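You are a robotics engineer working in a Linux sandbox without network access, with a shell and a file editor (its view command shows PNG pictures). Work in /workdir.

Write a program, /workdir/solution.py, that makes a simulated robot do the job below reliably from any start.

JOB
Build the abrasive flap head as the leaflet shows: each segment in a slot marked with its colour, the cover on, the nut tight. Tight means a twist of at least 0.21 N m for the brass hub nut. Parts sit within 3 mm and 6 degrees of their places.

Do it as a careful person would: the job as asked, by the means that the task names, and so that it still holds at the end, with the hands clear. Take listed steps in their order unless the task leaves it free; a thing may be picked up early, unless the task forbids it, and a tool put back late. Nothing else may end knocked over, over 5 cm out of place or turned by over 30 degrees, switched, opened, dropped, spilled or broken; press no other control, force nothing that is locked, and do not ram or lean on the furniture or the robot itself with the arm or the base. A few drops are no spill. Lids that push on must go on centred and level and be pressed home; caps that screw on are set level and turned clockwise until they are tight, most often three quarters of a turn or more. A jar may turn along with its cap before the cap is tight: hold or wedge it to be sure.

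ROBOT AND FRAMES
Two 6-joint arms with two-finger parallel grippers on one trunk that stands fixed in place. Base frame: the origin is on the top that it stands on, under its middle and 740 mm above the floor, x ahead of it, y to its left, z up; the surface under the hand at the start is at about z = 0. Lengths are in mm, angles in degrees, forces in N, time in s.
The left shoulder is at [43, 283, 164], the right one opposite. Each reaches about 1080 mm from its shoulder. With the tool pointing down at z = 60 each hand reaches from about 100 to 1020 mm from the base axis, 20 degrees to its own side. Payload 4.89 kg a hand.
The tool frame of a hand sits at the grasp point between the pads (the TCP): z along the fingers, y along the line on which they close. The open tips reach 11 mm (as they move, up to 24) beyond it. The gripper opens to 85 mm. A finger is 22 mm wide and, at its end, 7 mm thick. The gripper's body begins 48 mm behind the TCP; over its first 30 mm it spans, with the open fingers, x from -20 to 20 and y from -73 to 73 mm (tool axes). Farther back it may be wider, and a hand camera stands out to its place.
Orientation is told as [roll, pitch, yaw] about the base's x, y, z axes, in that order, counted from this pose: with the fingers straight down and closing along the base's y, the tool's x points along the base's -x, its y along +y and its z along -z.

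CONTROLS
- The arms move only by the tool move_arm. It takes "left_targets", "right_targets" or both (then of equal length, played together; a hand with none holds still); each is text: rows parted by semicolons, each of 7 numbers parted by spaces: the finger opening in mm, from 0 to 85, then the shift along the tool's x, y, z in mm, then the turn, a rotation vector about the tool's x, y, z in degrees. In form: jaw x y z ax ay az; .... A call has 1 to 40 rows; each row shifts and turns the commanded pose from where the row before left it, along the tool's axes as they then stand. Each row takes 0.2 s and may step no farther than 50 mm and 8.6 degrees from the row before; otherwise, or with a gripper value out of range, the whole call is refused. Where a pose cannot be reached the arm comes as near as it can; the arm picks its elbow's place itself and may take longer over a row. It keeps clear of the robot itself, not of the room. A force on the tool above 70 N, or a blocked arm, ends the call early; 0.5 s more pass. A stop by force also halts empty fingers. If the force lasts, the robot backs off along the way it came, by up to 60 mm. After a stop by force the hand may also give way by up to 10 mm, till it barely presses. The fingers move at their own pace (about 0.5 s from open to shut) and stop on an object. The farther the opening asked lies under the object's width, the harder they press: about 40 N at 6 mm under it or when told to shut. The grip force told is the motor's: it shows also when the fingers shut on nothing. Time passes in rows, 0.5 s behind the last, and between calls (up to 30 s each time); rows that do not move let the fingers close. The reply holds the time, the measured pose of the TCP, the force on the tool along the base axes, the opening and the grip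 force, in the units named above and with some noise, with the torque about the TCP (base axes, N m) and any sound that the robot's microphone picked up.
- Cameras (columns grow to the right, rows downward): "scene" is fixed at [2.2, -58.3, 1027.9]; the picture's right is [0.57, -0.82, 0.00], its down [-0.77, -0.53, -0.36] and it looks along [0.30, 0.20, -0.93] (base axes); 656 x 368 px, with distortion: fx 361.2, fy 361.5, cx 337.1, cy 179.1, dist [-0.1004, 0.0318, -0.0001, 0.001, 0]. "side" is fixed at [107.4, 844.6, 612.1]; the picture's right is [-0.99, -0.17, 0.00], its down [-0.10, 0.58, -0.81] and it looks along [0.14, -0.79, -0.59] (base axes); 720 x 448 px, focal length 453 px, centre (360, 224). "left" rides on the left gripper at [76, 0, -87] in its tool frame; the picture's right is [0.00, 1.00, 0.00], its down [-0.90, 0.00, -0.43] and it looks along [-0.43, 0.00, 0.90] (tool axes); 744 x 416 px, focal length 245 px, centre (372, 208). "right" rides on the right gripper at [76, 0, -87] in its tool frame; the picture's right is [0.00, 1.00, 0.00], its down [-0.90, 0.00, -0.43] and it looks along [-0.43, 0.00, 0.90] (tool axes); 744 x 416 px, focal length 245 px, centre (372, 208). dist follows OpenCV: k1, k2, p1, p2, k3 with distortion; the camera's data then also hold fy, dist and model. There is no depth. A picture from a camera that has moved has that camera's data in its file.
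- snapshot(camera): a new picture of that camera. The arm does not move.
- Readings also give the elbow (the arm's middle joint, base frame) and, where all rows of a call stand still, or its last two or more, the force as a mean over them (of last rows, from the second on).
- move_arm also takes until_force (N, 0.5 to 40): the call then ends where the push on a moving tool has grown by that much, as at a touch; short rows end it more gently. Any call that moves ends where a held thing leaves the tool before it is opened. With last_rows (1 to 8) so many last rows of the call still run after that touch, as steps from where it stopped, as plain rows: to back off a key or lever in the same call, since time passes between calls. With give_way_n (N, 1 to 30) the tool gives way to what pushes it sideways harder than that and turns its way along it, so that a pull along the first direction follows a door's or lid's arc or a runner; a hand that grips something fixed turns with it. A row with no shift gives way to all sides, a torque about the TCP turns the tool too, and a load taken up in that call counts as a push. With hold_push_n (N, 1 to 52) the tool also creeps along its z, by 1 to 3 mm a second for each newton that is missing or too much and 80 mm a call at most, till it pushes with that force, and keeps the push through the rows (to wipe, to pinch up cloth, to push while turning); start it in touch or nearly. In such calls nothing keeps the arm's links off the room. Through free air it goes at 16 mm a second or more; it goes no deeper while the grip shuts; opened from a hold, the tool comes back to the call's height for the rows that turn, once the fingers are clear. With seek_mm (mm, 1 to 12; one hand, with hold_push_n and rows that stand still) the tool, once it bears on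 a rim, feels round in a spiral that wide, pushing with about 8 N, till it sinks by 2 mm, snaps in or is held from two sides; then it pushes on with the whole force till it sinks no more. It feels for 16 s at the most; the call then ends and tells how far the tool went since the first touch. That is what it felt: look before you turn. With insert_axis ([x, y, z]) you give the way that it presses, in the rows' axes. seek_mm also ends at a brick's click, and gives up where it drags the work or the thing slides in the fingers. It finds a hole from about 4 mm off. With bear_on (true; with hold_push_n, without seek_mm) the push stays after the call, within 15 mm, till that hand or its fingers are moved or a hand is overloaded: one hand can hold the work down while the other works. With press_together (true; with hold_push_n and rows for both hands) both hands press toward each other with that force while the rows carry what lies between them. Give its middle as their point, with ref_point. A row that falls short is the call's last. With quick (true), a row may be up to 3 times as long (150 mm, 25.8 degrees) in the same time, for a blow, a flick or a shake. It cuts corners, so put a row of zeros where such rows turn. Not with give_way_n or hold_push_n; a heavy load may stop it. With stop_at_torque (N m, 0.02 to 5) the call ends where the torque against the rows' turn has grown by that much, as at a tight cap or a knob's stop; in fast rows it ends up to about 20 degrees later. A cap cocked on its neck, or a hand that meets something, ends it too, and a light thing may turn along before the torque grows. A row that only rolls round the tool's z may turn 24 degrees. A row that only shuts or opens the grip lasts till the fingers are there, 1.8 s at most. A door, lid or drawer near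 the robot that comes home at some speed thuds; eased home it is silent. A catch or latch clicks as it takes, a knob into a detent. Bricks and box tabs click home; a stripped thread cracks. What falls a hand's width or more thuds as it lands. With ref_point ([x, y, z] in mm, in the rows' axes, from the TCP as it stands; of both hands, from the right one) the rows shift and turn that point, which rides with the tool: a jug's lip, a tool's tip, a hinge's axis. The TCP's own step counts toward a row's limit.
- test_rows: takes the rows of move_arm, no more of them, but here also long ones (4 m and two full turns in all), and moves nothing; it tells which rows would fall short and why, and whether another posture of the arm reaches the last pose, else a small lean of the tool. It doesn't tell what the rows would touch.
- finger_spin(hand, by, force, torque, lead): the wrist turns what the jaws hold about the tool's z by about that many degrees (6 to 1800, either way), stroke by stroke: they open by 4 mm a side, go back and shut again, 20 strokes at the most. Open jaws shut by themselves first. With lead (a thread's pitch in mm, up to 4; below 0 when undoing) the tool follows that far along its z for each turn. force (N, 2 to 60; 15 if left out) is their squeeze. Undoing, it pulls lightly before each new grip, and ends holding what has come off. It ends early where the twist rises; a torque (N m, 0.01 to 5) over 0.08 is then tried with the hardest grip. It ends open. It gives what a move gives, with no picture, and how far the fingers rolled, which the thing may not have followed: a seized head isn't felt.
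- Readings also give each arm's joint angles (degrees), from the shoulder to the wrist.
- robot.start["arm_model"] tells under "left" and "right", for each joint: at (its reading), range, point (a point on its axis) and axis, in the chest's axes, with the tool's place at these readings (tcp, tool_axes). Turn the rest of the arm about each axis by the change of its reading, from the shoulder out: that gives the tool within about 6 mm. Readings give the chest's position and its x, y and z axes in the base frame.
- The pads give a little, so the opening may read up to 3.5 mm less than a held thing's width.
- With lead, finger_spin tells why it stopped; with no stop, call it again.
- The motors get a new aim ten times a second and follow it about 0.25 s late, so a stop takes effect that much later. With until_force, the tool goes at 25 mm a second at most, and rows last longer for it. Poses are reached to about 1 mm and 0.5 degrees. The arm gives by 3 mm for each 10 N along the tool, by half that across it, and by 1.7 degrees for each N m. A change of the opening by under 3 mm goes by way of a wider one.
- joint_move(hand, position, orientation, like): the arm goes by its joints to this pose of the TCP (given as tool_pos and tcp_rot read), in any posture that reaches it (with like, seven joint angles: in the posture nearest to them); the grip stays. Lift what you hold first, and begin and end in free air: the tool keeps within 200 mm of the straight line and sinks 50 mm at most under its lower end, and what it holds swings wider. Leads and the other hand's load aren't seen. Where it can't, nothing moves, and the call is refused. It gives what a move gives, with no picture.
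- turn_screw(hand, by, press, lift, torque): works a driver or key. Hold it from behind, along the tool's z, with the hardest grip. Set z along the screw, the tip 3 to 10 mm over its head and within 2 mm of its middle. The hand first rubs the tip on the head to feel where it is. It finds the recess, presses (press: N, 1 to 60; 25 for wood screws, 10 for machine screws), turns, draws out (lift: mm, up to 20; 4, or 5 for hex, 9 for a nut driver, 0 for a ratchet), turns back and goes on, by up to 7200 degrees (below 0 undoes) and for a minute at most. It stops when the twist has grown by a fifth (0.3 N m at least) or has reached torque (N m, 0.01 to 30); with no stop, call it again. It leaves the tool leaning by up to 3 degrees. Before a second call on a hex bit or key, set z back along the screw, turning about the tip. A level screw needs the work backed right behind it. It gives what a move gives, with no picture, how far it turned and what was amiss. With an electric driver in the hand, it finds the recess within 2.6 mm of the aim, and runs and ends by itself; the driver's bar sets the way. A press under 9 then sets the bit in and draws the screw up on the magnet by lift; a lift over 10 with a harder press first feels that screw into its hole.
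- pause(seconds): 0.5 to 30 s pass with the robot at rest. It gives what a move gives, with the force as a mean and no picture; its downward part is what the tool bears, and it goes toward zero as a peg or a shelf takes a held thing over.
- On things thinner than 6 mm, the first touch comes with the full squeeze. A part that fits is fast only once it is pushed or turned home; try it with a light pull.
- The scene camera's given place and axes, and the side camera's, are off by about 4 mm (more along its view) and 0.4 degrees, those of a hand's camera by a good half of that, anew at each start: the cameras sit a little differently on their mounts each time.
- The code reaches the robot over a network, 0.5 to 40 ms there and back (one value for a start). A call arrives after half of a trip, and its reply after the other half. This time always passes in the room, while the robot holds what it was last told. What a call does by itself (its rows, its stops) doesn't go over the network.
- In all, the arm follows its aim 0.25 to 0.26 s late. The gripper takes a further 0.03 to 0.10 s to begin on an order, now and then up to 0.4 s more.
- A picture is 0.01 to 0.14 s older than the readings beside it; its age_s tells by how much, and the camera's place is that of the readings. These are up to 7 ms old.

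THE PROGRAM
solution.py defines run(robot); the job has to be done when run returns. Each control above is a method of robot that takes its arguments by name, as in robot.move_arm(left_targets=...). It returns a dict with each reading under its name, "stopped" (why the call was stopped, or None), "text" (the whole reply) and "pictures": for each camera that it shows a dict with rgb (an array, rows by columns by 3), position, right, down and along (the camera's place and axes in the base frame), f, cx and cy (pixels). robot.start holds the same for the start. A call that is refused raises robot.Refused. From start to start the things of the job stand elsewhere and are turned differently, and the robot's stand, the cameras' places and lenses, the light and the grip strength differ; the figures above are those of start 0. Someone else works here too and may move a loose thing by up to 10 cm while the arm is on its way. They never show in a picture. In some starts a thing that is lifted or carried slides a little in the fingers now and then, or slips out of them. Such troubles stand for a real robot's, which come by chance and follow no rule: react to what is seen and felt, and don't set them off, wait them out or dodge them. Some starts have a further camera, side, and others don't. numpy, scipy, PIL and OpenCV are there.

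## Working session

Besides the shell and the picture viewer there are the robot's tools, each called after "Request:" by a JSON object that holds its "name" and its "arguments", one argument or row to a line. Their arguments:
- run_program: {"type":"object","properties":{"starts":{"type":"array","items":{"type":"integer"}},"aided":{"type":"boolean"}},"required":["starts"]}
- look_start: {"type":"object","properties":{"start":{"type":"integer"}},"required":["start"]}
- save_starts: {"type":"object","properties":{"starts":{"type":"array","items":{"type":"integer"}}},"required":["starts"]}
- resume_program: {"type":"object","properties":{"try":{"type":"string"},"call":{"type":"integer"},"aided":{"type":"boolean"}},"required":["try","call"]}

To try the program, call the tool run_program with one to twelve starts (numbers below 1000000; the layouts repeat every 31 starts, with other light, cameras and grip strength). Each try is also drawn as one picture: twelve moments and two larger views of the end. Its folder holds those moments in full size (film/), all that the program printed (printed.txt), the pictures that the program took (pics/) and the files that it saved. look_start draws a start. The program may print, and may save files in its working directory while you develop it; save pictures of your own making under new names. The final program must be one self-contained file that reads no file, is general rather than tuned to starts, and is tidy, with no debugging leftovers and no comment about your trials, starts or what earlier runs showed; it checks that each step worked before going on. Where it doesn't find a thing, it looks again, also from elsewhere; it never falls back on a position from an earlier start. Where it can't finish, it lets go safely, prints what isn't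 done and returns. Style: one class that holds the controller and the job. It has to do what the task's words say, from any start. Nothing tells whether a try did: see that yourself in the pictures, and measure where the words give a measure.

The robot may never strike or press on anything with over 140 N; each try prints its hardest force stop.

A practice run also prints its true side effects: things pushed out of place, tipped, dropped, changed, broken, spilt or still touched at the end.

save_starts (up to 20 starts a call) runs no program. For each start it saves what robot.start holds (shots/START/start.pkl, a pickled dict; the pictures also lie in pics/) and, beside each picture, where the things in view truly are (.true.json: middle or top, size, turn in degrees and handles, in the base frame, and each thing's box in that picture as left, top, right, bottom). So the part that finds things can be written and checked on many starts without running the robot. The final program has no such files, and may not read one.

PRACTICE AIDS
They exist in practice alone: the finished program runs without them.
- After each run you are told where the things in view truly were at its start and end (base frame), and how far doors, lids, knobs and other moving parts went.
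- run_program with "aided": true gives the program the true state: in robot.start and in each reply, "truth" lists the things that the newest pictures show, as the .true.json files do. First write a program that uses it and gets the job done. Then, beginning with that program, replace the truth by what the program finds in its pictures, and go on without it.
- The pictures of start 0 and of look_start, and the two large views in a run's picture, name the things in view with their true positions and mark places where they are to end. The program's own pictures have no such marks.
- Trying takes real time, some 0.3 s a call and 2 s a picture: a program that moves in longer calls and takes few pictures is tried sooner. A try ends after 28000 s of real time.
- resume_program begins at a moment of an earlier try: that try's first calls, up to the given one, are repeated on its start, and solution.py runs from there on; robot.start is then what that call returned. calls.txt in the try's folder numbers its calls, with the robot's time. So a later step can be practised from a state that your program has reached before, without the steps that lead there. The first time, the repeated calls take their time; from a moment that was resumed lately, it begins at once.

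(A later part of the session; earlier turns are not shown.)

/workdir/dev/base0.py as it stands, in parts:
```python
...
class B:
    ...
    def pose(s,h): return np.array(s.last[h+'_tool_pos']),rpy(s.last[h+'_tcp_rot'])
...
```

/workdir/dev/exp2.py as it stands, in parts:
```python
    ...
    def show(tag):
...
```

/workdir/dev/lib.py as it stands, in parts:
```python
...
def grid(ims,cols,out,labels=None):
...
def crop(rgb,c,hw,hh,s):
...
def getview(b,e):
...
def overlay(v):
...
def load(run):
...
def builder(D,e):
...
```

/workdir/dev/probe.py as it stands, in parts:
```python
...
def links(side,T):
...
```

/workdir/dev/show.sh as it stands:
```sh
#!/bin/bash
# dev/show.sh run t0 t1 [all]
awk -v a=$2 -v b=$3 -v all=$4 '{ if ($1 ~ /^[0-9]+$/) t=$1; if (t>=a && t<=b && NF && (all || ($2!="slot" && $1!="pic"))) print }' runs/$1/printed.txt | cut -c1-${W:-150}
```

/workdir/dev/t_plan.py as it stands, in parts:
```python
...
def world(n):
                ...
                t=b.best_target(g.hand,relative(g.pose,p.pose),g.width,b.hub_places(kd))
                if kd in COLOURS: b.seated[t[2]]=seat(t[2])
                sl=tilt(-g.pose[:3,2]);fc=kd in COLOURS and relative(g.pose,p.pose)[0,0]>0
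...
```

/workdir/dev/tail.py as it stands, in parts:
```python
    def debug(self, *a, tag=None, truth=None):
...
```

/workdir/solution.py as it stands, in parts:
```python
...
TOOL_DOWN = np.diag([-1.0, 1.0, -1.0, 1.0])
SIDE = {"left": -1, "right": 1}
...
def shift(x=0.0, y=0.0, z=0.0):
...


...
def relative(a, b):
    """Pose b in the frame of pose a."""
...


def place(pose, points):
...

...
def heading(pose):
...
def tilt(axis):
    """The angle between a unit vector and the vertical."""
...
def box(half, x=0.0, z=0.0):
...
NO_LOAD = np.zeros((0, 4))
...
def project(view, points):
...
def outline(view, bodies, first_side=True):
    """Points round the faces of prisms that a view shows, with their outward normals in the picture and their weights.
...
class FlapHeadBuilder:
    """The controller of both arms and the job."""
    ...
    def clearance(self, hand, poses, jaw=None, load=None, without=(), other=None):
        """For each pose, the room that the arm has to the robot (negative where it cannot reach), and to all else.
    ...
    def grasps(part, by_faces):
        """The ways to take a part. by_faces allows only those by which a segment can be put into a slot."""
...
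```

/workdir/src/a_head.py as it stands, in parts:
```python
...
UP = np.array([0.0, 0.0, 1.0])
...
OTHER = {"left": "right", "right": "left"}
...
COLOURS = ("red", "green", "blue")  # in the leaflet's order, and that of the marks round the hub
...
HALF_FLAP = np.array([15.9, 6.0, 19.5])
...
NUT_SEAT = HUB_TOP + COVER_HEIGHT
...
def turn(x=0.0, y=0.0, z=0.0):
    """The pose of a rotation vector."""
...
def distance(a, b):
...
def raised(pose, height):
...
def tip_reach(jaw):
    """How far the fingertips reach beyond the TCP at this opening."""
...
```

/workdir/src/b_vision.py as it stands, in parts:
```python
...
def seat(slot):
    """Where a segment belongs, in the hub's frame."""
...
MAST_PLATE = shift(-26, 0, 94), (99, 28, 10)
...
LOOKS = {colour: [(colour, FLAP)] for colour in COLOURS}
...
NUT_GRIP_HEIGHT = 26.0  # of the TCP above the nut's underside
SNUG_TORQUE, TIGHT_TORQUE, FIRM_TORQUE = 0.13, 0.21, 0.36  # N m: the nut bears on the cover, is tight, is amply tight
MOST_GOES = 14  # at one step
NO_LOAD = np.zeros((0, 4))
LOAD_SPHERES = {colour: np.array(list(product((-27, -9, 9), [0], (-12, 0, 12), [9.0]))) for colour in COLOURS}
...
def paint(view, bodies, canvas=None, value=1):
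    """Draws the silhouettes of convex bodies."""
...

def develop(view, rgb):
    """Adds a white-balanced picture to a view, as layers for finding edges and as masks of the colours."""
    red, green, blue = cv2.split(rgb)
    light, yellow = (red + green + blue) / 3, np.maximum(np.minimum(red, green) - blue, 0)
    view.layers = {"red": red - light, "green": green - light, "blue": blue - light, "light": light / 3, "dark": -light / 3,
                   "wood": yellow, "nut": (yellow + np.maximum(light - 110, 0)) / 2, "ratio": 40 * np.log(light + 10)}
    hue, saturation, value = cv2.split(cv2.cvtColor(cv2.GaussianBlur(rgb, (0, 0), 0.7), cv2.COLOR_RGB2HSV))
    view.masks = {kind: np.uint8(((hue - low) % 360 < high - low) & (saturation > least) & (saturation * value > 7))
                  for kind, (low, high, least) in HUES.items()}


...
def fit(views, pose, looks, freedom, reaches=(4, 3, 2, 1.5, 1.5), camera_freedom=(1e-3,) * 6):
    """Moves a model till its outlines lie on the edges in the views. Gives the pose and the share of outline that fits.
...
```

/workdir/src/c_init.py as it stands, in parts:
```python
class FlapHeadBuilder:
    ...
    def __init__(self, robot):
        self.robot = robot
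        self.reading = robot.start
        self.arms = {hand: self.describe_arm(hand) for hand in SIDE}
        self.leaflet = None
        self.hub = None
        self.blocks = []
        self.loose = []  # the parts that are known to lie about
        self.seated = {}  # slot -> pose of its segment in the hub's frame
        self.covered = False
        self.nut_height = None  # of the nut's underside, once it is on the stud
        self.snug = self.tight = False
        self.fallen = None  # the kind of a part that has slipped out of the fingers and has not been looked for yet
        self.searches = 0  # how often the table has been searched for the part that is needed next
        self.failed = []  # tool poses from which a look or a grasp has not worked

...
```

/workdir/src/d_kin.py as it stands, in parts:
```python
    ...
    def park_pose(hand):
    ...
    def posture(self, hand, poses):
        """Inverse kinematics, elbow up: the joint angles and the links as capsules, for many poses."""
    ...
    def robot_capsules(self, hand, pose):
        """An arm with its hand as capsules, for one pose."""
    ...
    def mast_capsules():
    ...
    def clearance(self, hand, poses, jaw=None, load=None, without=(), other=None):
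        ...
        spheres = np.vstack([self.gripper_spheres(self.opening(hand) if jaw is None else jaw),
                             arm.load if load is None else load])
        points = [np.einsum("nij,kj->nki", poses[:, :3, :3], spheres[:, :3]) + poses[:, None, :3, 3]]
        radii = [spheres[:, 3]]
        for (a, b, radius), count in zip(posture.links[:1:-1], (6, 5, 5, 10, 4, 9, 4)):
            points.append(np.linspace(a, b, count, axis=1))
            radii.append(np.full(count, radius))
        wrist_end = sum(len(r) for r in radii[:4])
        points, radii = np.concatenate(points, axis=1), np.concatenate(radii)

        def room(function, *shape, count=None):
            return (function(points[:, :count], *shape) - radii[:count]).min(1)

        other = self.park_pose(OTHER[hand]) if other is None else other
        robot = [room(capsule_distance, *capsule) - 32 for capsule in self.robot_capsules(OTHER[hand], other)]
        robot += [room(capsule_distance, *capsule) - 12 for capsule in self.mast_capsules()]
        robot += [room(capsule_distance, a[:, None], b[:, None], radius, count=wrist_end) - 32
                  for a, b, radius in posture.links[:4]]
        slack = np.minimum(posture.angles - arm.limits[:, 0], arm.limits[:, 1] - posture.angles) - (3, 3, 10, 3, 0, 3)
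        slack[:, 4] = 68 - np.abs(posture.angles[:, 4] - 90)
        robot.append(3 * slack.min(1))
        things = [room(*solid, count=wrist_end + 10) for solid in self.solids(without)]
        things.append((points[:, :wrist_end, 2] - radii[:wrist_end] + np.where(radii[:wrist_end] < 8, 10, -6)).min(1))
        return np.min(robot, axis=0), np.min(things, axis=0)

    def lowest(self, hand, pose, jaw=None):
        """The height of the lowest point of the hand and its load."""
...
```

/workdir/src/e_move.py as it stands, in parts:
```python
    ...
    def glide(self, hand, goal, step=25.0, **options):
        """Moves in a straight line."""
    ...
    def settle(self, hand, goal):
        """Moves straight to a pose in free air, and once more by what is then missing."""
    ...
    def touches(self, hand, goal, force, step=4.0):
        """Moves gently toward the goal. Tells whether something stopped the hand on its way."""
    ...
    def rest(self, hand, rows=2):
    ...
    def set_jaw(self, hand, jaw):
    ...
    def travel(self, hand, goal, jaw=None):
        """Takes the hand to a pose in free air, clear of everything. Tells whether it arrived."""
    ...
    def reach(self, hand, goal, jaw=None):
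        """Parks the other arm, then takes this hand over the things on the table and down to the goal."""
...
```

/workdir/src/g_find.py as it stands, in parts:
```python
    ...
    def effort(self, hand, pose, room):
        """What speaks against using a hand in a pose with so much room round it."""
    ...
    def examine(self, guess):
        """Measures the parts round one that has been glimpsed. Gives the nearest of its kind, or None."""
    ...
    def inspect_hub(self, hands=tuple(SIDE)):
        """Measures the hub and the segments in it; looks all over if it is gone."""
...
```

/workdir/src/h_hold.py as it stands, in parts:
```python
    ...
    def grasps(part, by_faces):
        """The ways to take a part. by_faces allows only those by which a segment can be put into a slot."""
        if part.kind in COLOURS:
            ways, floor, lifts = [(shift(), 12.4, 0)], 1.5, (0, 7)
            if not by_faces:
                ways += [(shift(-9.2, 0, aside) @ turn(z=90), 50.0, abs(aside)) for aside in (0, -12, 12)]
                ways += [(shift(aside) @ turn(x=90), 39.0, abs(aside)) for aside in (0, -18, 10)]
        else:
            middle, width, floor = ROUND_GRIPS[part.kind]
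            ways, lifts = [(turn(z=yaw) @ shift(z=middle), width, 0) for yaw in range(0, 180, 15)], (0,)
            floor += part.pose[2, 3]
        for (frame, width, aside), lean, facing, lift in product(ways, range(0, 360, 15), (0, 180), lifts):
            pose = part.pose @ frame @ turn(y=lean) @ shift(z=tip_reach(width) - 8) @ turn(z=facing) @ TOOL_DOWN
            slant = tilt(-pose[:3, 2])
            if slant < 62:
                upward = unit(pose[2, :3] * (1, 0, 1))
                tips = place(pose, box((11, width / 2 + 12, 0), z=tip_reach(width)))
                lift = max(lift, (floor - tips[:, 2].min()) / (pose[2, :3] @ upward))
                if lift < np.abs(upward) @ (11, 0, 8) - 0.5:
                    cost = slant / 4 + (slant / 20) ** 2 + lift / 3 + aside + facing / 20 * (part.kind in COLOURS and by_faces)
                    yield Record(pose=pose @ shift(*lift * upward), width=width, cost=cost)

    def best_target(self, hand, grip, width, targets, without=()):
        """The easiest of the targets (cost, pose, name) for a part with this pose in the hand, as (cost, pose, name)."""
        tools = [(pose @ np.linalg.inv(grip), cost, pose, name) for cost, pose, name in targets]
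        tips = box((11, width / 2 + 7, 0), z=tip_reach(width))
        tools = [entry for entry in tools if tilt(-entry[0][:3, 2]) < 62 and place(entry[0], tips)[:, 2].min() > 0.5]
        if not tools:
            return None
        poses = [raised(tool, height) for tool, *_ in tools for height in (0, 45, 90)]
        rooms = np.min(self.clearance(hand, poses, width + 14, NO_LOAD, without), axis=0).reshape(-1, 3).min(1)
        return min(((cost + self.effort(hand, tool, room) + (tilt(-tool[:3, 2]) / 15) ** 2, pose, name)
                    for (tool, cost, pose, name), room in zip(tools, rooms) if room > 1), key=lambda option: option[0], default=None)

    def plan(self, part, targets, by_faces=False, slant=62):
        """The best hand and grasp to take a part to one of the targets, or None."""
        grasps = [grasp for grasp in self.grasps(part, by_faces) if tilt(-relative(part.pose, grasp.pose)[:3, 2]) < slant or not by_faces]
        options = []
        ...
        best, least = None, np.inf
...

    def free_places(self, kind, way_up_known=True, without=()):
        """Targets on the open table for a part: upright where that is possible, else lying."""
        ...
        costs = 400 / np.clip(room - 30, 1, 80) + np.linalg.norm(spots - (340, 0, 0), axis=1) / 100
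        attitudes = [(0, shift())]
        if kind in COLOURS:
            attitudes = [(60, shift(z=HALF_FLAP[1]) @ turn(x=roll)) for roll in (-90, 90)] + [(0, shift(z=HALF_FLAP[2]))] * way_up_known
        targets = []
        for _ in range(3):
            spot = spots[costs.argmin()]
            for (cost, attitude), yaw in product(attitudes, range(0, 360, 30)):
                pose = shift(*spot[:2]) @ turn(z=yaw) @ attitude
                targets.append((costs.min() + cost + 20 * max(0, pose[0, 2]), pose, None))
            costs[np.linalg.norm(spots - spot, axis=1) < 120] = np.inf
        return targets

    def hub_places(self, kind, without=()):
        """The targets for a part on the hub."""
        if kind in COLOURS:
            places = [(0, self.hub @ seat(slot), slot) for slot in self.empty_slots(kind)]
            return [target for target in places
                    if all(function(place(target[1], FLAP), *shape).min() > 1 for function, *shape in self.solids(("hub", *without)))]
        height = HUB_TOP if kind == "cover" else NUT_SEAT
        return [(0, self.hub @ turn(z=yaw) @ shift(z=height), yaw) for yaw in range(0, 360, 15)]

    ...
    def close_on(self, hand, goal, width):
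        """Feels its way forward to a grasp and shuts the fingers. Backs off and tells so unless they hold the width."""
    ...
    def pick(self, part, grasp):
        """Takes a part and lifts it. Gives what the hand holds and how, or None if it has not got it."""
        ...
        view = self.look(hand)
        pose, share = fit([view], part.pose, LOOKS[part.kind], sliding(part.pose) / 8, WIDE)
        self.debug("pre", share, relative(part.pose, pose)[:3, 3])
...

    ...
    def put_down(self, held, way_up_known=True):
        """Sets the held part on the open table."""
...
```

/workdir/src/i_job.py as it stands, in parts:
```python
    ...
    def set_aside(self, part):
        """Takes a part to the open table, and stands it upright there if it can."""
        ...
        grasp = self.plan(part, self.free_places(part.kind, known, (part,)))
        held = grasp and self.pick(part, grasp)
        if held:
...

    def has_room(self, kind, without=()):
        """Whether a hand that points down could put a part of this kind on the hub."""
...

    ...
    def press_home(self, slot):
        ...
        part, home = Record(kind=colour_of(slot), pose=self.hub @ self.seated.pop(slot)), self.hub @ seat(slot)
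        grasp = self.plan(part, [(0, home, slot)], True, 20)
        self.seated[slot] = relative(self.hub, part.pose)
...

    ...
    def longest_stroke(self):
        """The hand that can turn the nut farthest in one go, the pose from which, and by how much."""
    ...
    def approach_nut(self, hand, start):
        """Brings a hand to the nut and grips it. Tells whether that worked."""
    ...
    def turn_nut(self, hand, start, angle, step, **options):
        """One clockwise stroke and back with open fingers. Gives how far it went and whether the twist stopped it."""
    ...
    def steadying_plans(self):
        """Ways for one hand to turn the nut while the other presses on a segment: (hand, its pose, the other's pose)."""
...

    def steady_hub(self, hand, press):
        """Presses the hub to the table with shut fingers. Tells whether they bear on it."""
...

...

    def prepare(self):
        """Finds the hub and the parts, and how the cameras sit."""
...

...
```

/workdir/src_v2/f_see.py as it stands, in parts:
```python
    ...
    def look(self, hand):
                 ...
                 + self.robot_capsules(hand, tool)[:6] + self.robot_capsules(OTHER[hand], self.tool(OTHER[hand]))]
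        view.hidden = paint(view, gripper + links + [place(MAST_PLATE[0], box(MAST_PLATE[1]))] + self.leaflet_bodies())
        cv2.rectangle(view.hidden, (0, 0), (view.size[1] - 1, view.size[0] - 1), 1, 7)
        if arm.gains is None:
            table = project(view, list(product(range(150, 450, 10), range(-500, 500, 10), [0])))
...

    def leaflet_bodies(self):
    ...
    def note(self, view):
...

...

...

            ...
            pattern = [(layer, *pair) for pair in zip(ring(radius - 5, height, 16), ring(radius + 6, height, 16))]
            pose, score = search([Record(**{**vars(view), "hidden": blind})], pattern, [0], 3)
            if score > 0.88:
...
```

```bash
cd /workdir && W=130 dev/show.sh 021_start7 125 260 | grep -v "hub\|closed\|pre "; W=130 dev/show.sh 021_start0 625 665 all | grep -v slot
```

```text
131 lower [0.0, 0.0, 0.0] 0.10 [-0.5, -0.9, 0.5] [0.34, -0.15]
136 STEP put a red segment in 0
148 measure red 0.87 True [169.4, -359.8, 31.4] 77 4
148 STEP put a red segment in 1
156 measure red 0.81 True [169.82, -359.56, 32.58] 76 2
156 pick right red 12.40 20.40 48.89 [173.7, -345.77, 47.52] slant 61.00 [-0.5, 0.0, -0.87]
175 put down 28.71 [340.0, -310.0, 19.5] 0.00
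187 down 1.46
189 STEP put a red segment in 2
194 measure red 0.93 True [340.63, -311.33, 19.5] -60 0
194 pick right red 12.40 30.40 9.63 [340.63, -311.33, 35.88] slant 0.00 [-1.0, -0.0, 0.0]
212 grip 0.56 0.31
212 put down 14.68 [430.0, -400.0, 19.5] 0.00
221 down 3.60
224 STEP put a red segment in 3
228 measure red 0.93 True [430.09, -400.07, 19.5] -180 0
228 pick right red 12.40 30.40 16.78 [430.09, -400.07, 35.88] slant 0.00 [1.0, -0.0, -0.0]
249 grip 0.02 0.79
260 lower [0.0, 0.0, 0.0] -0.20 [0.2, -0.3, 0.4] [0.81, -0.31]
633 measure blue 0.93 True [188.01, 383.52, 6.0] -6 90
633 STEP put a blue segment in 1
   pic 90 call 410 left examine views_of
   pic 91 call 414 left examine views_of
642 measure blue 0.93 True [188.09, 384.07, 6.0] -6 90
642 STEP put a blue segment in 2
   pic 92 call 418 left examine views_of
   pic 93 call 422 left examine views_of
652 measure blue 0.96 True [187.86, 383.96, 6.0] -6 90
652 STEP put a blue segment in 3
   pic 94 call 426 left examine views_of
   pic 95 call 430 left examine views_of
661 measure blue 0.92 True [187.83, 383.86, 6.0] -6 90
661 STEP put a blue segment in 4
   pic 96 call 434 left examine views_of
   pic 97 call 438 left examine views_of
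```

```bash
cd /workdir && cat > dev/t_x.py <<'E'
exec(open('dev/lib.py').read())
from solution import *
D=load('021_start0');ims=[]
for i in (90,92,94,96):
    e=D['log'][i];b=builder(D,e);v=getview(b,e)
    c=project(v,(188,384,6));s=2.5;im=crop(v.rgb,c,130,95,s)
    im=np.clip((im/255.)**0.7*255,0,255).astype('u1')
    for k in b.blocks:
        p,n,w=outline(v,[place(k.pose,box((k.length/2,35,0),z=12))])
        for q in (project(v,p)-c+(130,95))*s: cv2.circle(im,(int(q[0]),int(q[1])),1,(255,255,0),-1)
    ims.append(im)
grid(ims,2,'v_x.png')
print([(k.pose[:2,3],heading(k.pose),k.length) for k in b.blocks]);print([(p.kind,p.pose[:3,3],p.measured) for p in b.loose])
part=[p for p in b.loose if p.kind=='blue'][0]
R=[]
for g in b.grasps(part,False):
  for h in SIDE:
    poses = [g.pose @ shift(z=back / g.pose[2, 2]) for back in (0, 12, 25, 45, 70, 95)]
    r=np.array(b.clearance(h,poses,g.width+8,NO_LOAD,(part,))).min(1);R.append((r.min(),h,g.width,r,tilt(-g.pose[:3,2]),relative(part.pose,g.pose)[:3,3]))
for r in sorted(R,key=lambda r:-r[0])[:10]: print(r)
E
python3 dev/t_x.py
```

```text
[(array([220.44, 253.15]), 90.08692999356602, np.float64(215.99996948242188)), (array([ 230.02, -219.33]), 90.03140650911212, np.float64(173.99996948242188))]
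[('nut', array([337., 180.,   0.]), False), ('blue', array([187.83, 383.86,   6.  ]), np.True_), ('cover', array([ 141.49, -102.14,   -0.  ]), np.True_)]
(np.float64(-5.391933435540764), 'left', 39.0, array([-5.39, -2.29]), 60.00000002433609, array([ -5.51, -16.24,   0.  ]))
(np.float64(-5.391933435540764), 'left', 39.0, array([-5.39, -2.29]), 60.00000002433609, array([ -5.51, -16.24,   0.  ]))
(np.float64(-5.619648914146492), 'left', 39.0, array([12.61, -5.62]), 60.00000002433609, array([ 12.49, -16.24,   0.  ]))
(np.float64(-5.619648914146492), 'left', 39.0, array([12.61, -5.62]), 60.00000002433609, array([ 12.49, -16.24,   0.  ]))
(np.float64(-6.12708511683914), 'left', 39.0, array([11.5 , -6.13]), 45.000000024336074, array([ 10.2 , -19.13,   0.  ]))
(np.float64(-6.12708511683914), 'right', 39.0, array([11.5 , -6.13]), 45.000000024336074, array([ 10.2 , -19.13,   0.  ]))
(np.float64(-6.12708511683914), 'left', 39.0, array([11.5 , -6.13]), 45.000000024336074, array([ 10.2 , -19.13,   0.  ]))
(np.float64(-6.12708511683914), 'right', 39.0, array([11.5 , -6.13]), 45.000000024336074, array([ 10.2 , -19.13,   0.  ]))
(np.float64(-6.12708511683914), 'left', 39.0, array([10.17, -6.13]), 45.000000024336074, array([ 10.2 , -19.13,   0.  ]))
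(np.float64(-6.12708511683914), 'right', 39.0, array([11.5 , -6.13]), 45.000000024336074, array([ 10.2 , -19.13,   0.  ]))
```

View /workdir/v_x.png

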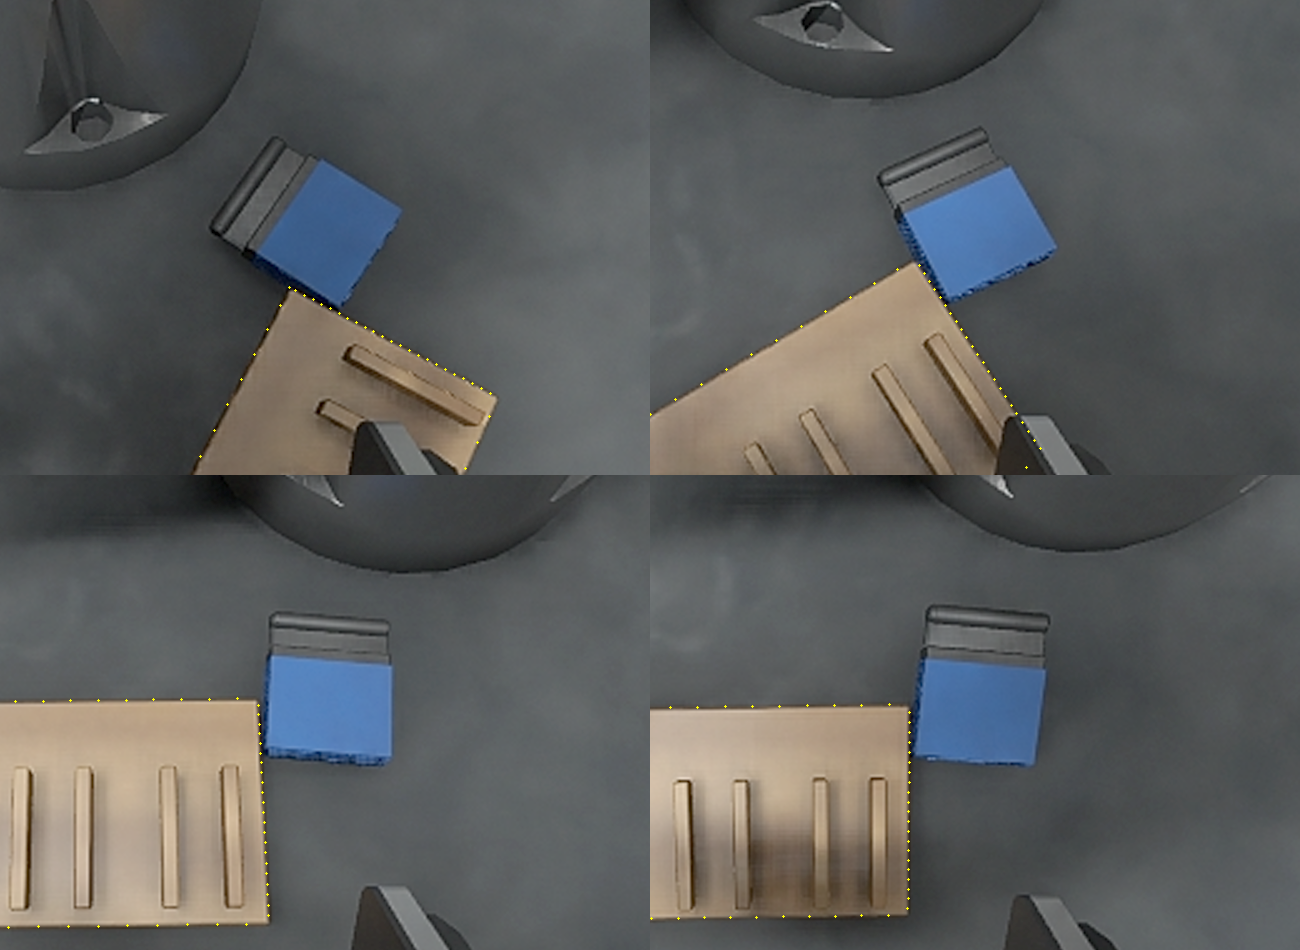

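```bash
cd /workdir && cat > dev/t_x.py <<'E'
exec(open('dev/lib.py').read())
from solution import *
D=load('021_start0');e=D['log'][96];b=builder(D,e)
part=[p for p in b.loose if p.kind=='blue'][0]
for park in ((380,290),(300,470),(150,600)):
  FlapHeadBuilder.park_pose=staticmethod(lambda hand:shift(park[0], -park[1] * SIDE[hand], 520) @ TOOL_DOWN)
  R=[]
  for g in b.grasps(part,False):
    for h in SIDE:
      poses = [g.pose @ shift(z=back / g.pose[2, 2]) for back in (0, 12, 25, 45, 70, 95)]
      r=np.array(b.clearance(h,poses,g.width+8,NO_LOAD,(part,))).min(1);R.append((h,g.width,r,-g.pose[:3,2],g.pose[:3,0],relative(part.pose,g.pose)[:3,3]))
  print(park)
  for r in sorted([r for r in R if r[2][1]>-1],key=lambda r:-r[2][0])[:6]: print(*r)
E
python3 dev/t_x.py
```

```text
(380, 290)
left 39.0 [-6.5   3.55] [ 0.7  -0.07  0.71] [-0.7   0.07  0.71] [ -7.8  -19.13   0.  ]
right 39.0 [-6.5   3.55] [ 0.7  -0.07  0.71] [-0.7   0.07  0.71] [ -7.8  -19.13   0.  ]
left 39.0 [-6.5   3.55] [ 0.7  -0.07  0.71] [-0.7   0.07  0.71] [ -7.8  -19.13   0.  ]
right 39.0 [-6.5   3.55] [ 0.7  -0.07  0.71] [-0.7   0.07  0.71] [ -7.8  -19.13   0.  ]
left 39.0 [-6.5   3.55] [ 0.7  -0.07  0.71] [ 0.7  -0.07 -0.71] [ -7.8  -19.13   0.  ]
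right 39.0 [-6.5   3.55] [ 0.7  -0.07  0.71] [ 0.7  -0.07 -0.71] [ -7.8  -19.13   0.  ]
(300, 470)
left 39.0 [-6.5   3.55] [ 0.7  -0.07  0.71] [-0.7   0.07  0.71] [ -7.8  -19.13   0.  ]
left 39.0 [-6.5   3.55] [ 0.7  -0.07  0.71] [-0.7   0.07  0.71] [ -7.8  -19.13   0.  ]
left 39.0 [-6.5   3.55] [ 0.7  -0.07  0.71] [ 0.7  -0.07 -0.71] [ -7.8  -19.13   0.  ]
left 39.0 [-6.5   3.55] [ 0.7  -0.07  0.71] [ 0.7  -0.07 -0.71] [ -7.8  -19.13   0.  ]
left 39.0 [-10.49   5.47] [ 0.5  -0.05  0.87] [ 0.86 -0.09 -0.5 ] [-10.79 -20.42   0.  ]
left 39.0 [-10.49   5.47] [ 0.5  -0.05  0.87] [ 0.86 -0.09 -0.5 ] [-10.79 -20.42   0.  ]
(150, 600)
left 39.0 [-6.5   3.55] [ 0.7  -0.07  0.71] [-0.7   0.07  0.71] [ -7.8  -19.13   0.  ]
left 39.0 [-6.5   3.55] [ 0.7  -0.07  0.71] [-0.7   0.07  0.71] [ -7.8  -19.13   0.  ]
left 39.0 [-6.5   3.55] [ 0.7  -0.07  0.71] [ 0.7  -0.07 -0.71] [ -7.8  -19.13   0.  ]
left 39.0 [-6.5   3.55] [ 0.7  -0.07  0.71] [ 0.7  -0.07 -0.71] [ -7.8  -19.13   0.  ]
left 39.0 [-10.49   5.47] [ 0.5  -0.05  0.87] [ 0.86 -0.09 -0.5 ] [-10.79 -20.42   0.  ]
left 39.0 [-10.49   5.47] [ 0.5  -0.05  0.87] [ 0.86 -0.09 -0.5 ] [-10.79 -20.42   0.  ]
```

```bash
cd /workdir && cat > dev/t_x.py <<'E'
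__name__='x'
exec(open('dev/t_plan.py').read())
b=world(22);b.loose=[p for p in b.loose if p.kind!='red']
p=[p for p in b.loose if p.t['centre'][1]==481][0];print(p.t)
for k in range(3):
    g=b.plan(p,b.free_places(p.kind,True,(p,)))
    t=b.best_target(g.hand,relative(g.pose,p.pose),g.width,b.free_places(p.kind,True,(p,)),(p,));p.pose=t[1];print(g.cost,t[0],p.pose[:3].T)
R=[]
for g in b.grasps(p,False):
    if g.width==50 and 40<tilt(-g.pose[:3,2])<50 and abs(relative(p.pose,g.pose)[2,3]-9)<3:
      for h in SIDE:
        poses = [g.pose @ shift(z=back / g.pose[2, 2]) for back in (0, 12, 25, 45, 70, 95)]
        t=b.best_target(h,relative(g.pose,p.pose),50,b.free_places(p.kind,True,(p,)),(p,))
        print(h,g.cost,np.array(b.clearance(h,poses,68,NO_LOAD,(p,))).min(1),relative(p.pose,g.pose)[:3,3],t and t[0])
E
python3 dev/t_x.py
```

```text
{'name': 'medium abrasive segment', 'centre': [195.0, 481.0, 6.0], 'size': [50.0, 12.0, 39.0], 'yaw': 17.0, 'tilt': 90, 'foot_top_z': [0.0, 12.0]}
24.161111746013482 79.31646834839766 [[ -0.  -1.   0.]
 [  0.  -0.   1.]
 [ -1.   0.   0.]
 [265. 275.   6.]]
16.381089661135416 76.12915134818762 [[ -0.5   -0.87   0.  ]
 [  0.    -0.     1.  ]
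 [ -0.87   0.5    0.  ]
 [265.   275.     6.  ]]
15.678846816805862 76.1291513481876 [[ -0.5   -0.87   0.  ]
 [  0.    -0.     1.  ]
 [ -0.87   0.5    0.  ]
 [265.   275.     6.  ]]
left 19.290842947514804 [-304.49   12.93] [-9.2  18.2   9.26] 23.634698136085337
right 19.290842947514804 [-101.22   12.93] [-9.2  18.2   9.26] 26.45709368522637
left 19.290842947514804 [-304.49   12.93] [-9.2  18.2   9.26] 23.634698136085337
right 19.290842947514804 [-101.22   12.93] [-9.2  18.2   9.26] 26.45709368522637
left 19.290842947514808 [-304.49   15.03] [-9.2  18.2   9.26] 23.80984061027524
right 19.290842947514808 [-101.22   15.03] [-9.2  18.2   9.26] 26.579104803346095
left 19.290842947514808 [-304.49   15.03] [-9.2  18.2   9.26] 23.80984061027524
right 19.290842947514808 [-101.22   15.03] [-9.2  18.2   9.26] 26.579104803346095
```

```bash
cd /workdir && cat > dev/ed.py <<'E'
def sub(f,a,b,n=1):
    f='src/'+f if '/' not in f else f
    s=open(f).read(); assert s.count(a)>=1,(f,a); open(f,'w').write(s.replace(a,b) if n==0 else s.replace(a,b,n))
def between(f,a,b,new):
    f='src/'+f if '/' not in f else f
    s=open(f).read(); i=s.index(a); j=s.index(b,i) if b else len(s); open(f,'w').write(s[:i]+new+s[j:])
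E
python3 - <<'E'
exec(open('dev/ed.py').read())
between('d_kin.py','        def room(function','        slack = ','''        guarded = radii + np.where(radii < 10.5, 18, 32)  # the controller keeps this far from the robot's own links

        def room(sizes, function, *shape):
            return (function(points[:, :len(sizes)], *shape) - sizes).min(1)

        other = self.park_pose(OTHER[hand]) if other is None else other
        robot = [room(guarded, capsule_distance, *capsule) for capsule in self.robot_capsules(OTHER[hand], other)]
        robot += [room(radii + 12, capsule_distance, *capsule) for capsule in self.mast_capsules()]
        robot += [room(guarded[:wrist_end], capsule_distance, a[:, None], b[:, None], radius)
                  for a, b, radius in posture.links[:4]]
''')
sub('d_kin.py','np.concatenate(radii)\n\n        guarded','np.concatenate(radii)\n        guarded')
sub('d_kin.py','room(*solid, count=wrist_end + 10)','room(radii[:wrist_end + 10], *solid)')
between('h_hold.py','    def best_target','    def plan','''    def best_target(self, hand, grip, width, targets, without=()):
        """The easiest of the targets, each a cost and a pose, for a part with this pose in the hand; or None."""
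        tips = box((11, width / 2 + 7, 0), z=tip_reach(width))
        tools = [(pose @ np.linalg.inv(grip), cost, pose) for cost, pose in targets]
        tools = [entry for entry in tools if tilt(-entry[0][:3, 2]) < 62 and place(entry[0], tips)[:, 2].min() > 0.5]
        if not tools:
            return None
        poses = [raised(tool, height) for tool, *_ in tools for height in (0, 45, 90)]
        rooms = np.min(self.clearance(hand, poses, width + 14, NO_LOAD, without), axis=0).reshape(-1, 3).min(1)
        return min(((cost + self.effort(hand, tool, room) + (tilt(-tool[:3, 2]) / 15) ** 2, pose)
                    for (tool, cost, pose), room in zip(tools, rooms) if room > 1), key=lambda option: option[0], default=None)

''')
between('h_hold.py','        attitudes = [(0, shift())]','    def hub_places','''        targets = []
        for _ in range(3):
            spot = spots[costs.argmin()]
            targets += [(costs.min(), shift(*spot[:2]) @ turn(z=yaw)) for yaw in range(0, 360, 30)]
            costs[np.linalg.norm(spots - spot, axis=1) < 120] = np.inf
        if kind not in COLOURS:
            return targets
        righting = [pose @ turn(x=45) @ shift(z=30) @ turn(z=90) @ TOOL_DOWN for _, pose in targets]
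        rooms = np.max([np.min(self.clearance(hand, righting, 68, NO_LOAD, without), axis=0) for hand in SIDE], axis=0)
        lying = [(cost + 60 + 40 * (room < 8), pose @ shift(z=HALF_FLAP[1]) @ turn(x=90) @ turn(z=flip))
                 for (cost, pose), room in zip(targets, rooms) for flip in (0, 180)]
        return lying + [(cost, raised(pose, HALF_FLAP[2])) for cost, pose in targets if way_up_known]

''')
sub('h_hold.py','self.hub @ seat(slot), slot)','self.hub @ seat(slot))')
sub('h_hold.py','shift(z=height), yaw)','shift(z=height))')
sub('i_job.py','[(0, home, slot)]','[(0, home)]')
sub('dev/t_plan.py','b.seated[t[2]]=seat(t[2])','k=min(range(9),key=lambda k:distance(b.hub@seat(k),t[1]));b.seated[k]=seat(k)')

between('i_job.py','        held = grasp and self.pick','    def has_room','''        if grasp is None:
            self.push_clear(part)
            return
        held = self.pick(part, grasp)
        if held:
            self.put_down(held, known)

    def push_clear(self, part):
        """Pushes a part that cannot be gripped where it lies toward more room, with shut fingers."""
        spheres = LOAD_SPHERES[part.kind]
        points, radii = place(part.pose, spheres[:, :3]), spheres[:, 3]
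        middle, height = points.mean(0), max(3.0, points[:, 2].min() - 3)
        solids = self.solids((part,)) + [(capsule_distance, *self.mast_capsules()[0])]
        solids += [(cylinder_distance, shift(*arm.base[:2]), 75, arm.base[2]) for arm in self.arms.values()]
        options = []
        for direction in range(0, 360, 15):
            way = place(turn(z=direction), (1, 0, 0))
            gaps = [min((function(points + far * way, *shape) - radii).min() for function, *shape in solids) for far in range(0, 51, 10)]
            if min(gaps) < min(gaps[0], 0) - 1:
                continue
            behind = shift(*middle[:2], height) @ turn(z=direction) @ shift(((points - middle) @ way - radii).min() - 14)
            for hand, lean, facing in product(SIDE, (0, -20, 20, -40, 40), (0, 90, 180, 270)):
                start = behind @ shift(-max(0, lean) / 4) @ turn(y=lean) @ turn(z=facing) @ TOOL_DOWN @ shift(z=-tip_reach(0))
                start = raised(start, height - self.lowest(hand, start, 0))
                poses = [shift(*far * way + up * UP) @ start for far in (0, 18, 36, 55) for up in (0, 30, 90)]
                room = np.min(self.clearance(hand, poses, 0, NO_LOAD, (part,)))
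                if room > 2:
                    options.append((self.effort(hand, start, room) + abs(lean) / 5 - min(gaps[-1], 40), hand, start, way))
        if options:
            _, hand, start, way = min(options, key=lambda option: option[0])
            self.failed.append(start)
            self.debug("push", _, hand, start[:3, 3], start[:3, 2], way)
            if self.reach(hand, raised(start, 45), 0.0) and not self.touches(hand, start, 4):
                self.touches(hand, shift(*55 * way) @ start, 6)
                self.glide(hand, shift(*-4 * way) @ self.arms[hand].aim)
                part.pose, part.measured = shift(*(self.tool(hand) - start)[:2, 3]) @ part.pose, False

''')
between('i_job.py','    def steady_hub','    def prepare','''    def rest_on_hub(self, hand, press):
        """Lays the shut fingers on a segment. Tells whether they met it."""
        if not self.travel(hand, raised(press, 10) @ shift(z=-70), 0.0):
            return False
        self.settle(hand, raised(press, 10))
        return self.touches(hand, raised(press, -8), 5, 2) and distance(self.tool(hand), press) < 5

    def bear_down(self, hand):
        """Lets the fingers that lie on the hub press it to the table. Tells whether they do."""
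        for _ in range(5):
            self.rest(hand, 3)
            missing = 20 - self.reading[hand + "_ft_force"][2]
            if missing < 5:
                return True
            self.glide(hand, raised(self.arms[hand].aim, -missing / 6), 1)
        return False

    def tighten(self):
        """Tightens the nut while the other hand holds the hub; where that has no room, by pressing on the nut instead."""
        hand, start, press = next(iter(self.steadying_plans()), (*self.longest_stroke()[:2], None))
        helper, stops = OTHER[hand], 0
        if self.approach_nut(hand, start):
            steadied = press is not None and self.rest_on_hub(helper, press)
            for torque in FIRM_TORQUES:
                steadied = steadied and self.bear_down(helper)
                stops += self.turn_nut(hand, start, 60, 2, stop_at_torque=torque, **({} if steadied else {"hold_push_n": 6}))[1]
                if stops == 2:
                    break
            if press is not None and distance(self.arms[helper].aim, press) < 70:
                self.glide(helper, raised(press, 10))
                self.glide(helper, raised(press, 10) @ shift(z=-70))
            self.park(helper)
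        self.inspect_hub()
        self.snug = self.tight = stops > 0 and self.nut_height is not None and self.nut_height < NUT_SEAT + 2.5

''')
between('b_vision.py','SNUG_TORQUE,','MOST_GOES','''SNUG_TORQUE = 0.13  # N m, at which the nut is felt to bear on the cover
FIRM_TORQUES = (0.38, 0.38, 0.34, 0.3, 0.28, 0.28)  # for stroke after stroke; well over the 0.21 N m of the job
''')
E
./build.sh dev/tail.py; python3 dev/t_plan.py 22 0 | cut -c1-400; python3 dev/t_steady.py | awk '{print $1,$(NF-12),$(NF-11),$(NF-10),$(NF-9),$(NF-8),$(NF-7),$(NF-6),$(NF-5),$(NF-3)}' | head -8
cat > dev/exp3.py <<'E'
class FlapHeadBuilder(FlapHeadBuilder):
    def build(self):
        for hand in SIDE:
            self.glide(hand, raised(self.arms[hand].aim, max(0, 400 - self.arms[hand].aim[2, 3])), 40)
        self.prepare()
        def near(kind, x, y): return self.examine(min((p for p in self.loose if p.kind == kind), key=lambda p: distance(p.pose, shift(x, y))))
        self.push_clear(near('green', 193, 440)); self.set_aside(near('green', 193, 440))
        p = near('blue', 188, 384)
        g = self.plan(p, self.free_places('blue', False, (p,))); print(g)
        if g:
            self.reach(g.hand, g.pose @ shift(z=-120), g.jaw); print(self.close_on(g.hand, g.pose, g.width), self.tool(g.hand) - g.pose); self.set_jaw(g.hand, g.jaw); self.glide(g.hand, g.pose @ shift(z=-120))
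        self.push_clear(near('blue', 188, 384))
        self.set_aside(near('blue', 200, 384))
E
./build.sh dev/tail.py dev/exp3.py
```

```text
22 [322.  14.] 0 red[111, 289]: move(l w50 s45 c49)l s30  c33 | green[195, 481]: move(l w39 s29 c103)move(l w50 s45 c53) | blue[103, 189]: l s15  c27 | blue[217, -292]: r s15  c33 t18
0 [165.  49.] 1 green[193, 440]: move(l w50 s45 c53) | green[134, -204]: r s15  c27 | blue[179, 385]: move(r w39 s15 c98)move(r w50 s45 c54) t27
0 42 left slant 58 room [ 6.15 30.82] True
1 39 left slant 58 room [ 6.15 30.82] True
2 34 right slant 58 room [ 6.15 30.82] True
3 37 right slant 58 room [ 6.15 30.82] True
4 40 right slant 58 room [ 6.15 30.82] True
5 42 right slant 58 room [ 6.16 30.82] True
6 40 left slant 58 room [ 6.15 30.82] True
7 29 right slant 58 room [ 6.15 30.82] True
```

Request:
{"name": "run_program", "arguments": {
  "starts": [0],
  "aided": true
}}

```text
start 0: the program ran to its end; ended at 232 s after 114 calls; force stops 0; side effects: none; picture: runs/022_start0/film.png
truly, at the start (base frame, mm): slotted hub middle [165.0, 49.0, 40.0], turned 140.0 degrees; coarse abrasive segment middle [298.0, 401.0, 20.0], turned 112.0 degrees; medium abrasive segment middle [296.0, 258.0, 20.0], turned -180.0 degrees; fine abrasive segment middle [179.0, 385.0, 6.0], turned -6.0 degrees; coarse abrasive segment middle [362.0, -49.0, 20.0], turned 160.0 degrees; medium abrasive segment middle [193.0, 440.0, 6.0], turned 128.0 degrees; fine abrasive segment middle [436.0, -177.0, 20.0], turned 105.0 degrees; coarse abrasive segment middle [331.0, 57.0, 20.0], turned 52.0 degrees; medium abrasive segment middle [134.0, -204.0, 20.0], turned 62.0 degrees; fine abrasive segment middle [317.0, -286.0, 20.0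], turned 126.0 degrees; hub cover middle [142.0, -102.0, 8.0], turned -157.0 degrees; brass hub nut middle [338.0, 183.0, 9.0], turned 89.0 degrees; flap head leaflet middle [574.0, 83.0, 133.0], turned -94.0 degrees; ribbed block middle [230.0, -220.0, 10.0], turned -90.0 degrees
truly, at the end (base frame, mm): slotted hub middle [165.0, 49.0, 40.0], turned 140.0 degrees; coarse abrasive segment middle [298.0, 401.0, 20.0], turned 112.0 degrees; medium abrasive segment middle [296.0, 258.0, 20.0], turned -180.0 degrees; fine abrasive segment middle [424.0, -374.0, 6.0], turned 30.0 degrees; coarse abrasive segment middle [362.0, -49.0, 20.0], turned 160.0 degrees; medium abrasive segment middle [174.0, 463.0, 6.0], turned 132.0 degrees; fine abrasive segment middle [436.0, -177.0, 20.0], turned 105.0 degrees; coarse abrasive segment middle [331.0, 57.0, 20.0], turned 52.0 degrees; medium abrasive segment middle [134.0, -204.0, 20.0], turned 62.0 degrees; fine abrasive segment middle [317.0, -286.0, 20.0], turned 126.0 degrees; hub cover middle [142.0, -102.0, 8.0], turned -157.0 degrees; brass hub nut middle [338.0, 183.0, 9.0], turned 89.0 degrees
```

```bash
cd /workdir && dev/show.sh 022_start0 0 1000
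```

```text
33 calibrate left 5 0.78 True
54 calibrate right 5 0.78 True
67 measure green 0.96 True [187.37, 446.78, 6.0] 128 90
67 measure blue 0.96 True [188.0, 383.75, 6.0] -6 90
67 push 8.06 right [228.65, 404.0, 27.67] [-0.24, 0.24, -0.94] [-0.71, 0.71, 0.0]
106 measure green 0.94 True [166.96, 469.41, 6.0] 132 90
106 measure blue 0.95 True [187.58, 383.4, 6.0] -6 90
106 pick left green 50.00 68.00 29.11 [180.0, 468.79, 24.2] slant 45.00 [-0.0, -1.0, 0.0]
122 pre 0.00 [0.0, 0.0, 0.0]
137 measure blue 0.90 True [187.96, 383.85, 6.0] -6 90
137 measure green 0.96 True [167.31, 469.75, 6.0] 132 90
namespace(hand='right', pose=array([[ 8.61637612e-01, -1.00536055e-01, -4.97466710e-01,
         1.77228550e+02],
       [-8.70667777e-02, -9.94933416e-01,  5.02680274e-02,
         3.84939522e+02],
       [-5.00000002e-01,  3.84673651e-10, -8.66025403e-01,
         2.64162896e+01],
       [ 0.00000000e+00,  0.00000000e+00,  0.00000000e+00,
         1.00000000e+00]]), width=39.0, jaw=57.0, cost=np.float64(48.035592662174714))
156 closed 38.90 39.70 [-0.1, -0.3, -0.8] [0.5, 0.11, 0.31]
True [[ 1.05789980e-04  3.48107211e-04  1.13028413e-04  2.71449765e-01]
 [ 1.05335135e-03 -3.39659367e-05  1.12847054e-03 -1.39522480e-01]
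 [ 2.17667284e-09 -1.51149909e-03  1.31777508e-06 -5.16289561e-01]
 [ 0.00000000e+00  0.00000000e+00  0.00000000e+00  0.00000000e+00]]
173 measure blue 0.93 True [187.99, 383.93, 6.0] -6 90
173 measure green 0.96 True [167.47, 470.18, 6.0] 132 90
182 measure blue 0.93 True [188.18, 384.03, 6.0] -6 90
182 measure green 0.97 True [167.59, 470.08, 6.0] 132 90
182 pick right blue 39.00 57.00 48.02 [177.44, 385.09, 26.42] slant 30.00 [0.87, -0.0, -0.5]
199 pre 0.51 [-1.01, 0.0, 0.36]
204 closed 38.70 39.50 [0.0, -0.1, 0.5] [1.44, 0.1, -0.12]
207 put down 79.40 [430.0, -370.0, 6.0] 90.00
224 down 0.50
Not done: put a red segment in, put a red segment in, put a red segment in, put a green segment in, put a green segment in, put a green segment in, pu
```

```bash
cd /workdir && cat > dev/v.py <<'E'
# python3 dev/v.py run idx... -> v_x.png with hidden masks
exec(open('dev/lib.py').read())
from solution import *
D=load(sys.argv[1]);ims=[];I=[int(a) for a in sys.argv[2:]]
for i in I:
    e=D['log'][i];b=builder(D,e);v=getview(b,e);ims.append(overlay(v))
grid(ims,min(2,len(ims)),'v_x.png',I)
E
python3 dev/v.py 022_start0 $(grep " pick$" runs/022_start0/printed.txt | awk '{print $2}')
```

```text
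(no output)
```

View /workdir/v_x.png

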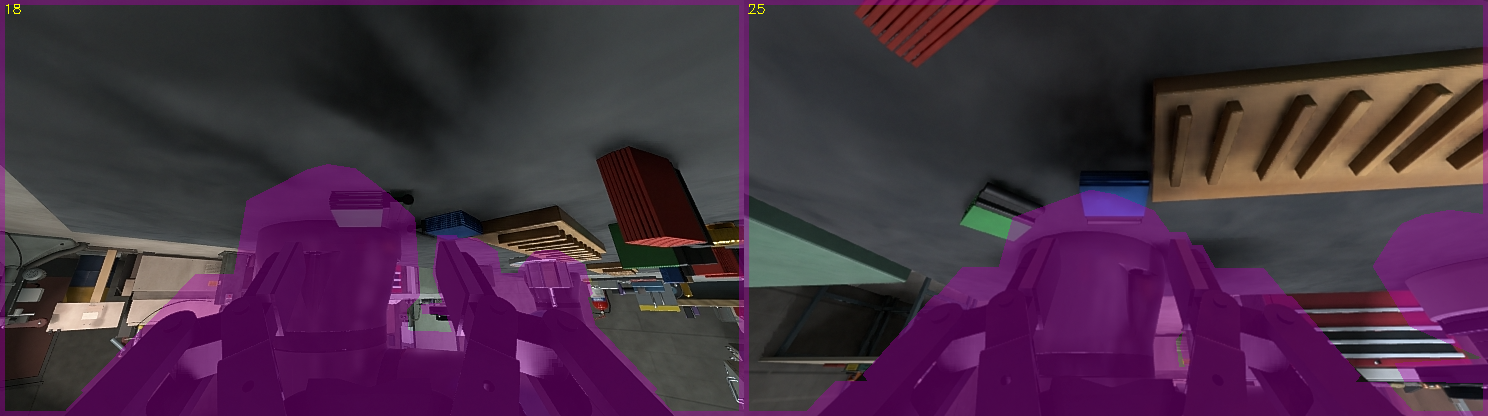

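```bash
cd /workdir && python3 - <<'E'
exec(open('dev/ed.py').read())
between('f_see.py','        view.hidden = paint(view, gripper','        if arm.gains','''        view.fingers = cv2.rectangle(paint(view, gripper), (0, 0), (view.size[1] - 1, view.size[0] - 1), 1, 7)
        bodies = [np.maximum(link, (-np.inf, -np.inf, 0)) for link in links] + [place(MAST_PLATE[0], box(MAST_PLATE[1]))]
        view.hidden = paint(view, bodies + self.leaflet_bodies(), view.fingers.copy())
''')
sub('b_vision.py','def develop','''def masked(view, hidden):
    """The view with another mask of what it does not show."""
    return Record(**{**vars(view), "hidden": hidden})


def develop''')
sub('f_see.py','[Record(**{**vars(view), "hidden": blind})]','[masked(view, blind)]')
sub('h_hold.py','fit([view], part.pose, LOOKS[part.kind], sliding','fit([masked(view, view.fingers)], part.pose, LOOKS[part.kind], sliding')
sub('h_hold.py','''+ lift / 3 + aside + facing / 20 * (part.kind in COLOURS and by_faces)
''','''+ lift / 3 + aside
                    cost += facing / 20 if part.kind in COLOURS and by_faces else 8 * max(0, -pose[2, 0])
''')
sub('c_init.py','        self.fallen = None  # the kind of a part that has slipped out of the fingers and has not been looked for yet\n','')
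E
./build.sh dev/tail.py; cp solution.py backup_v2.py
```

```text
(no output)
```

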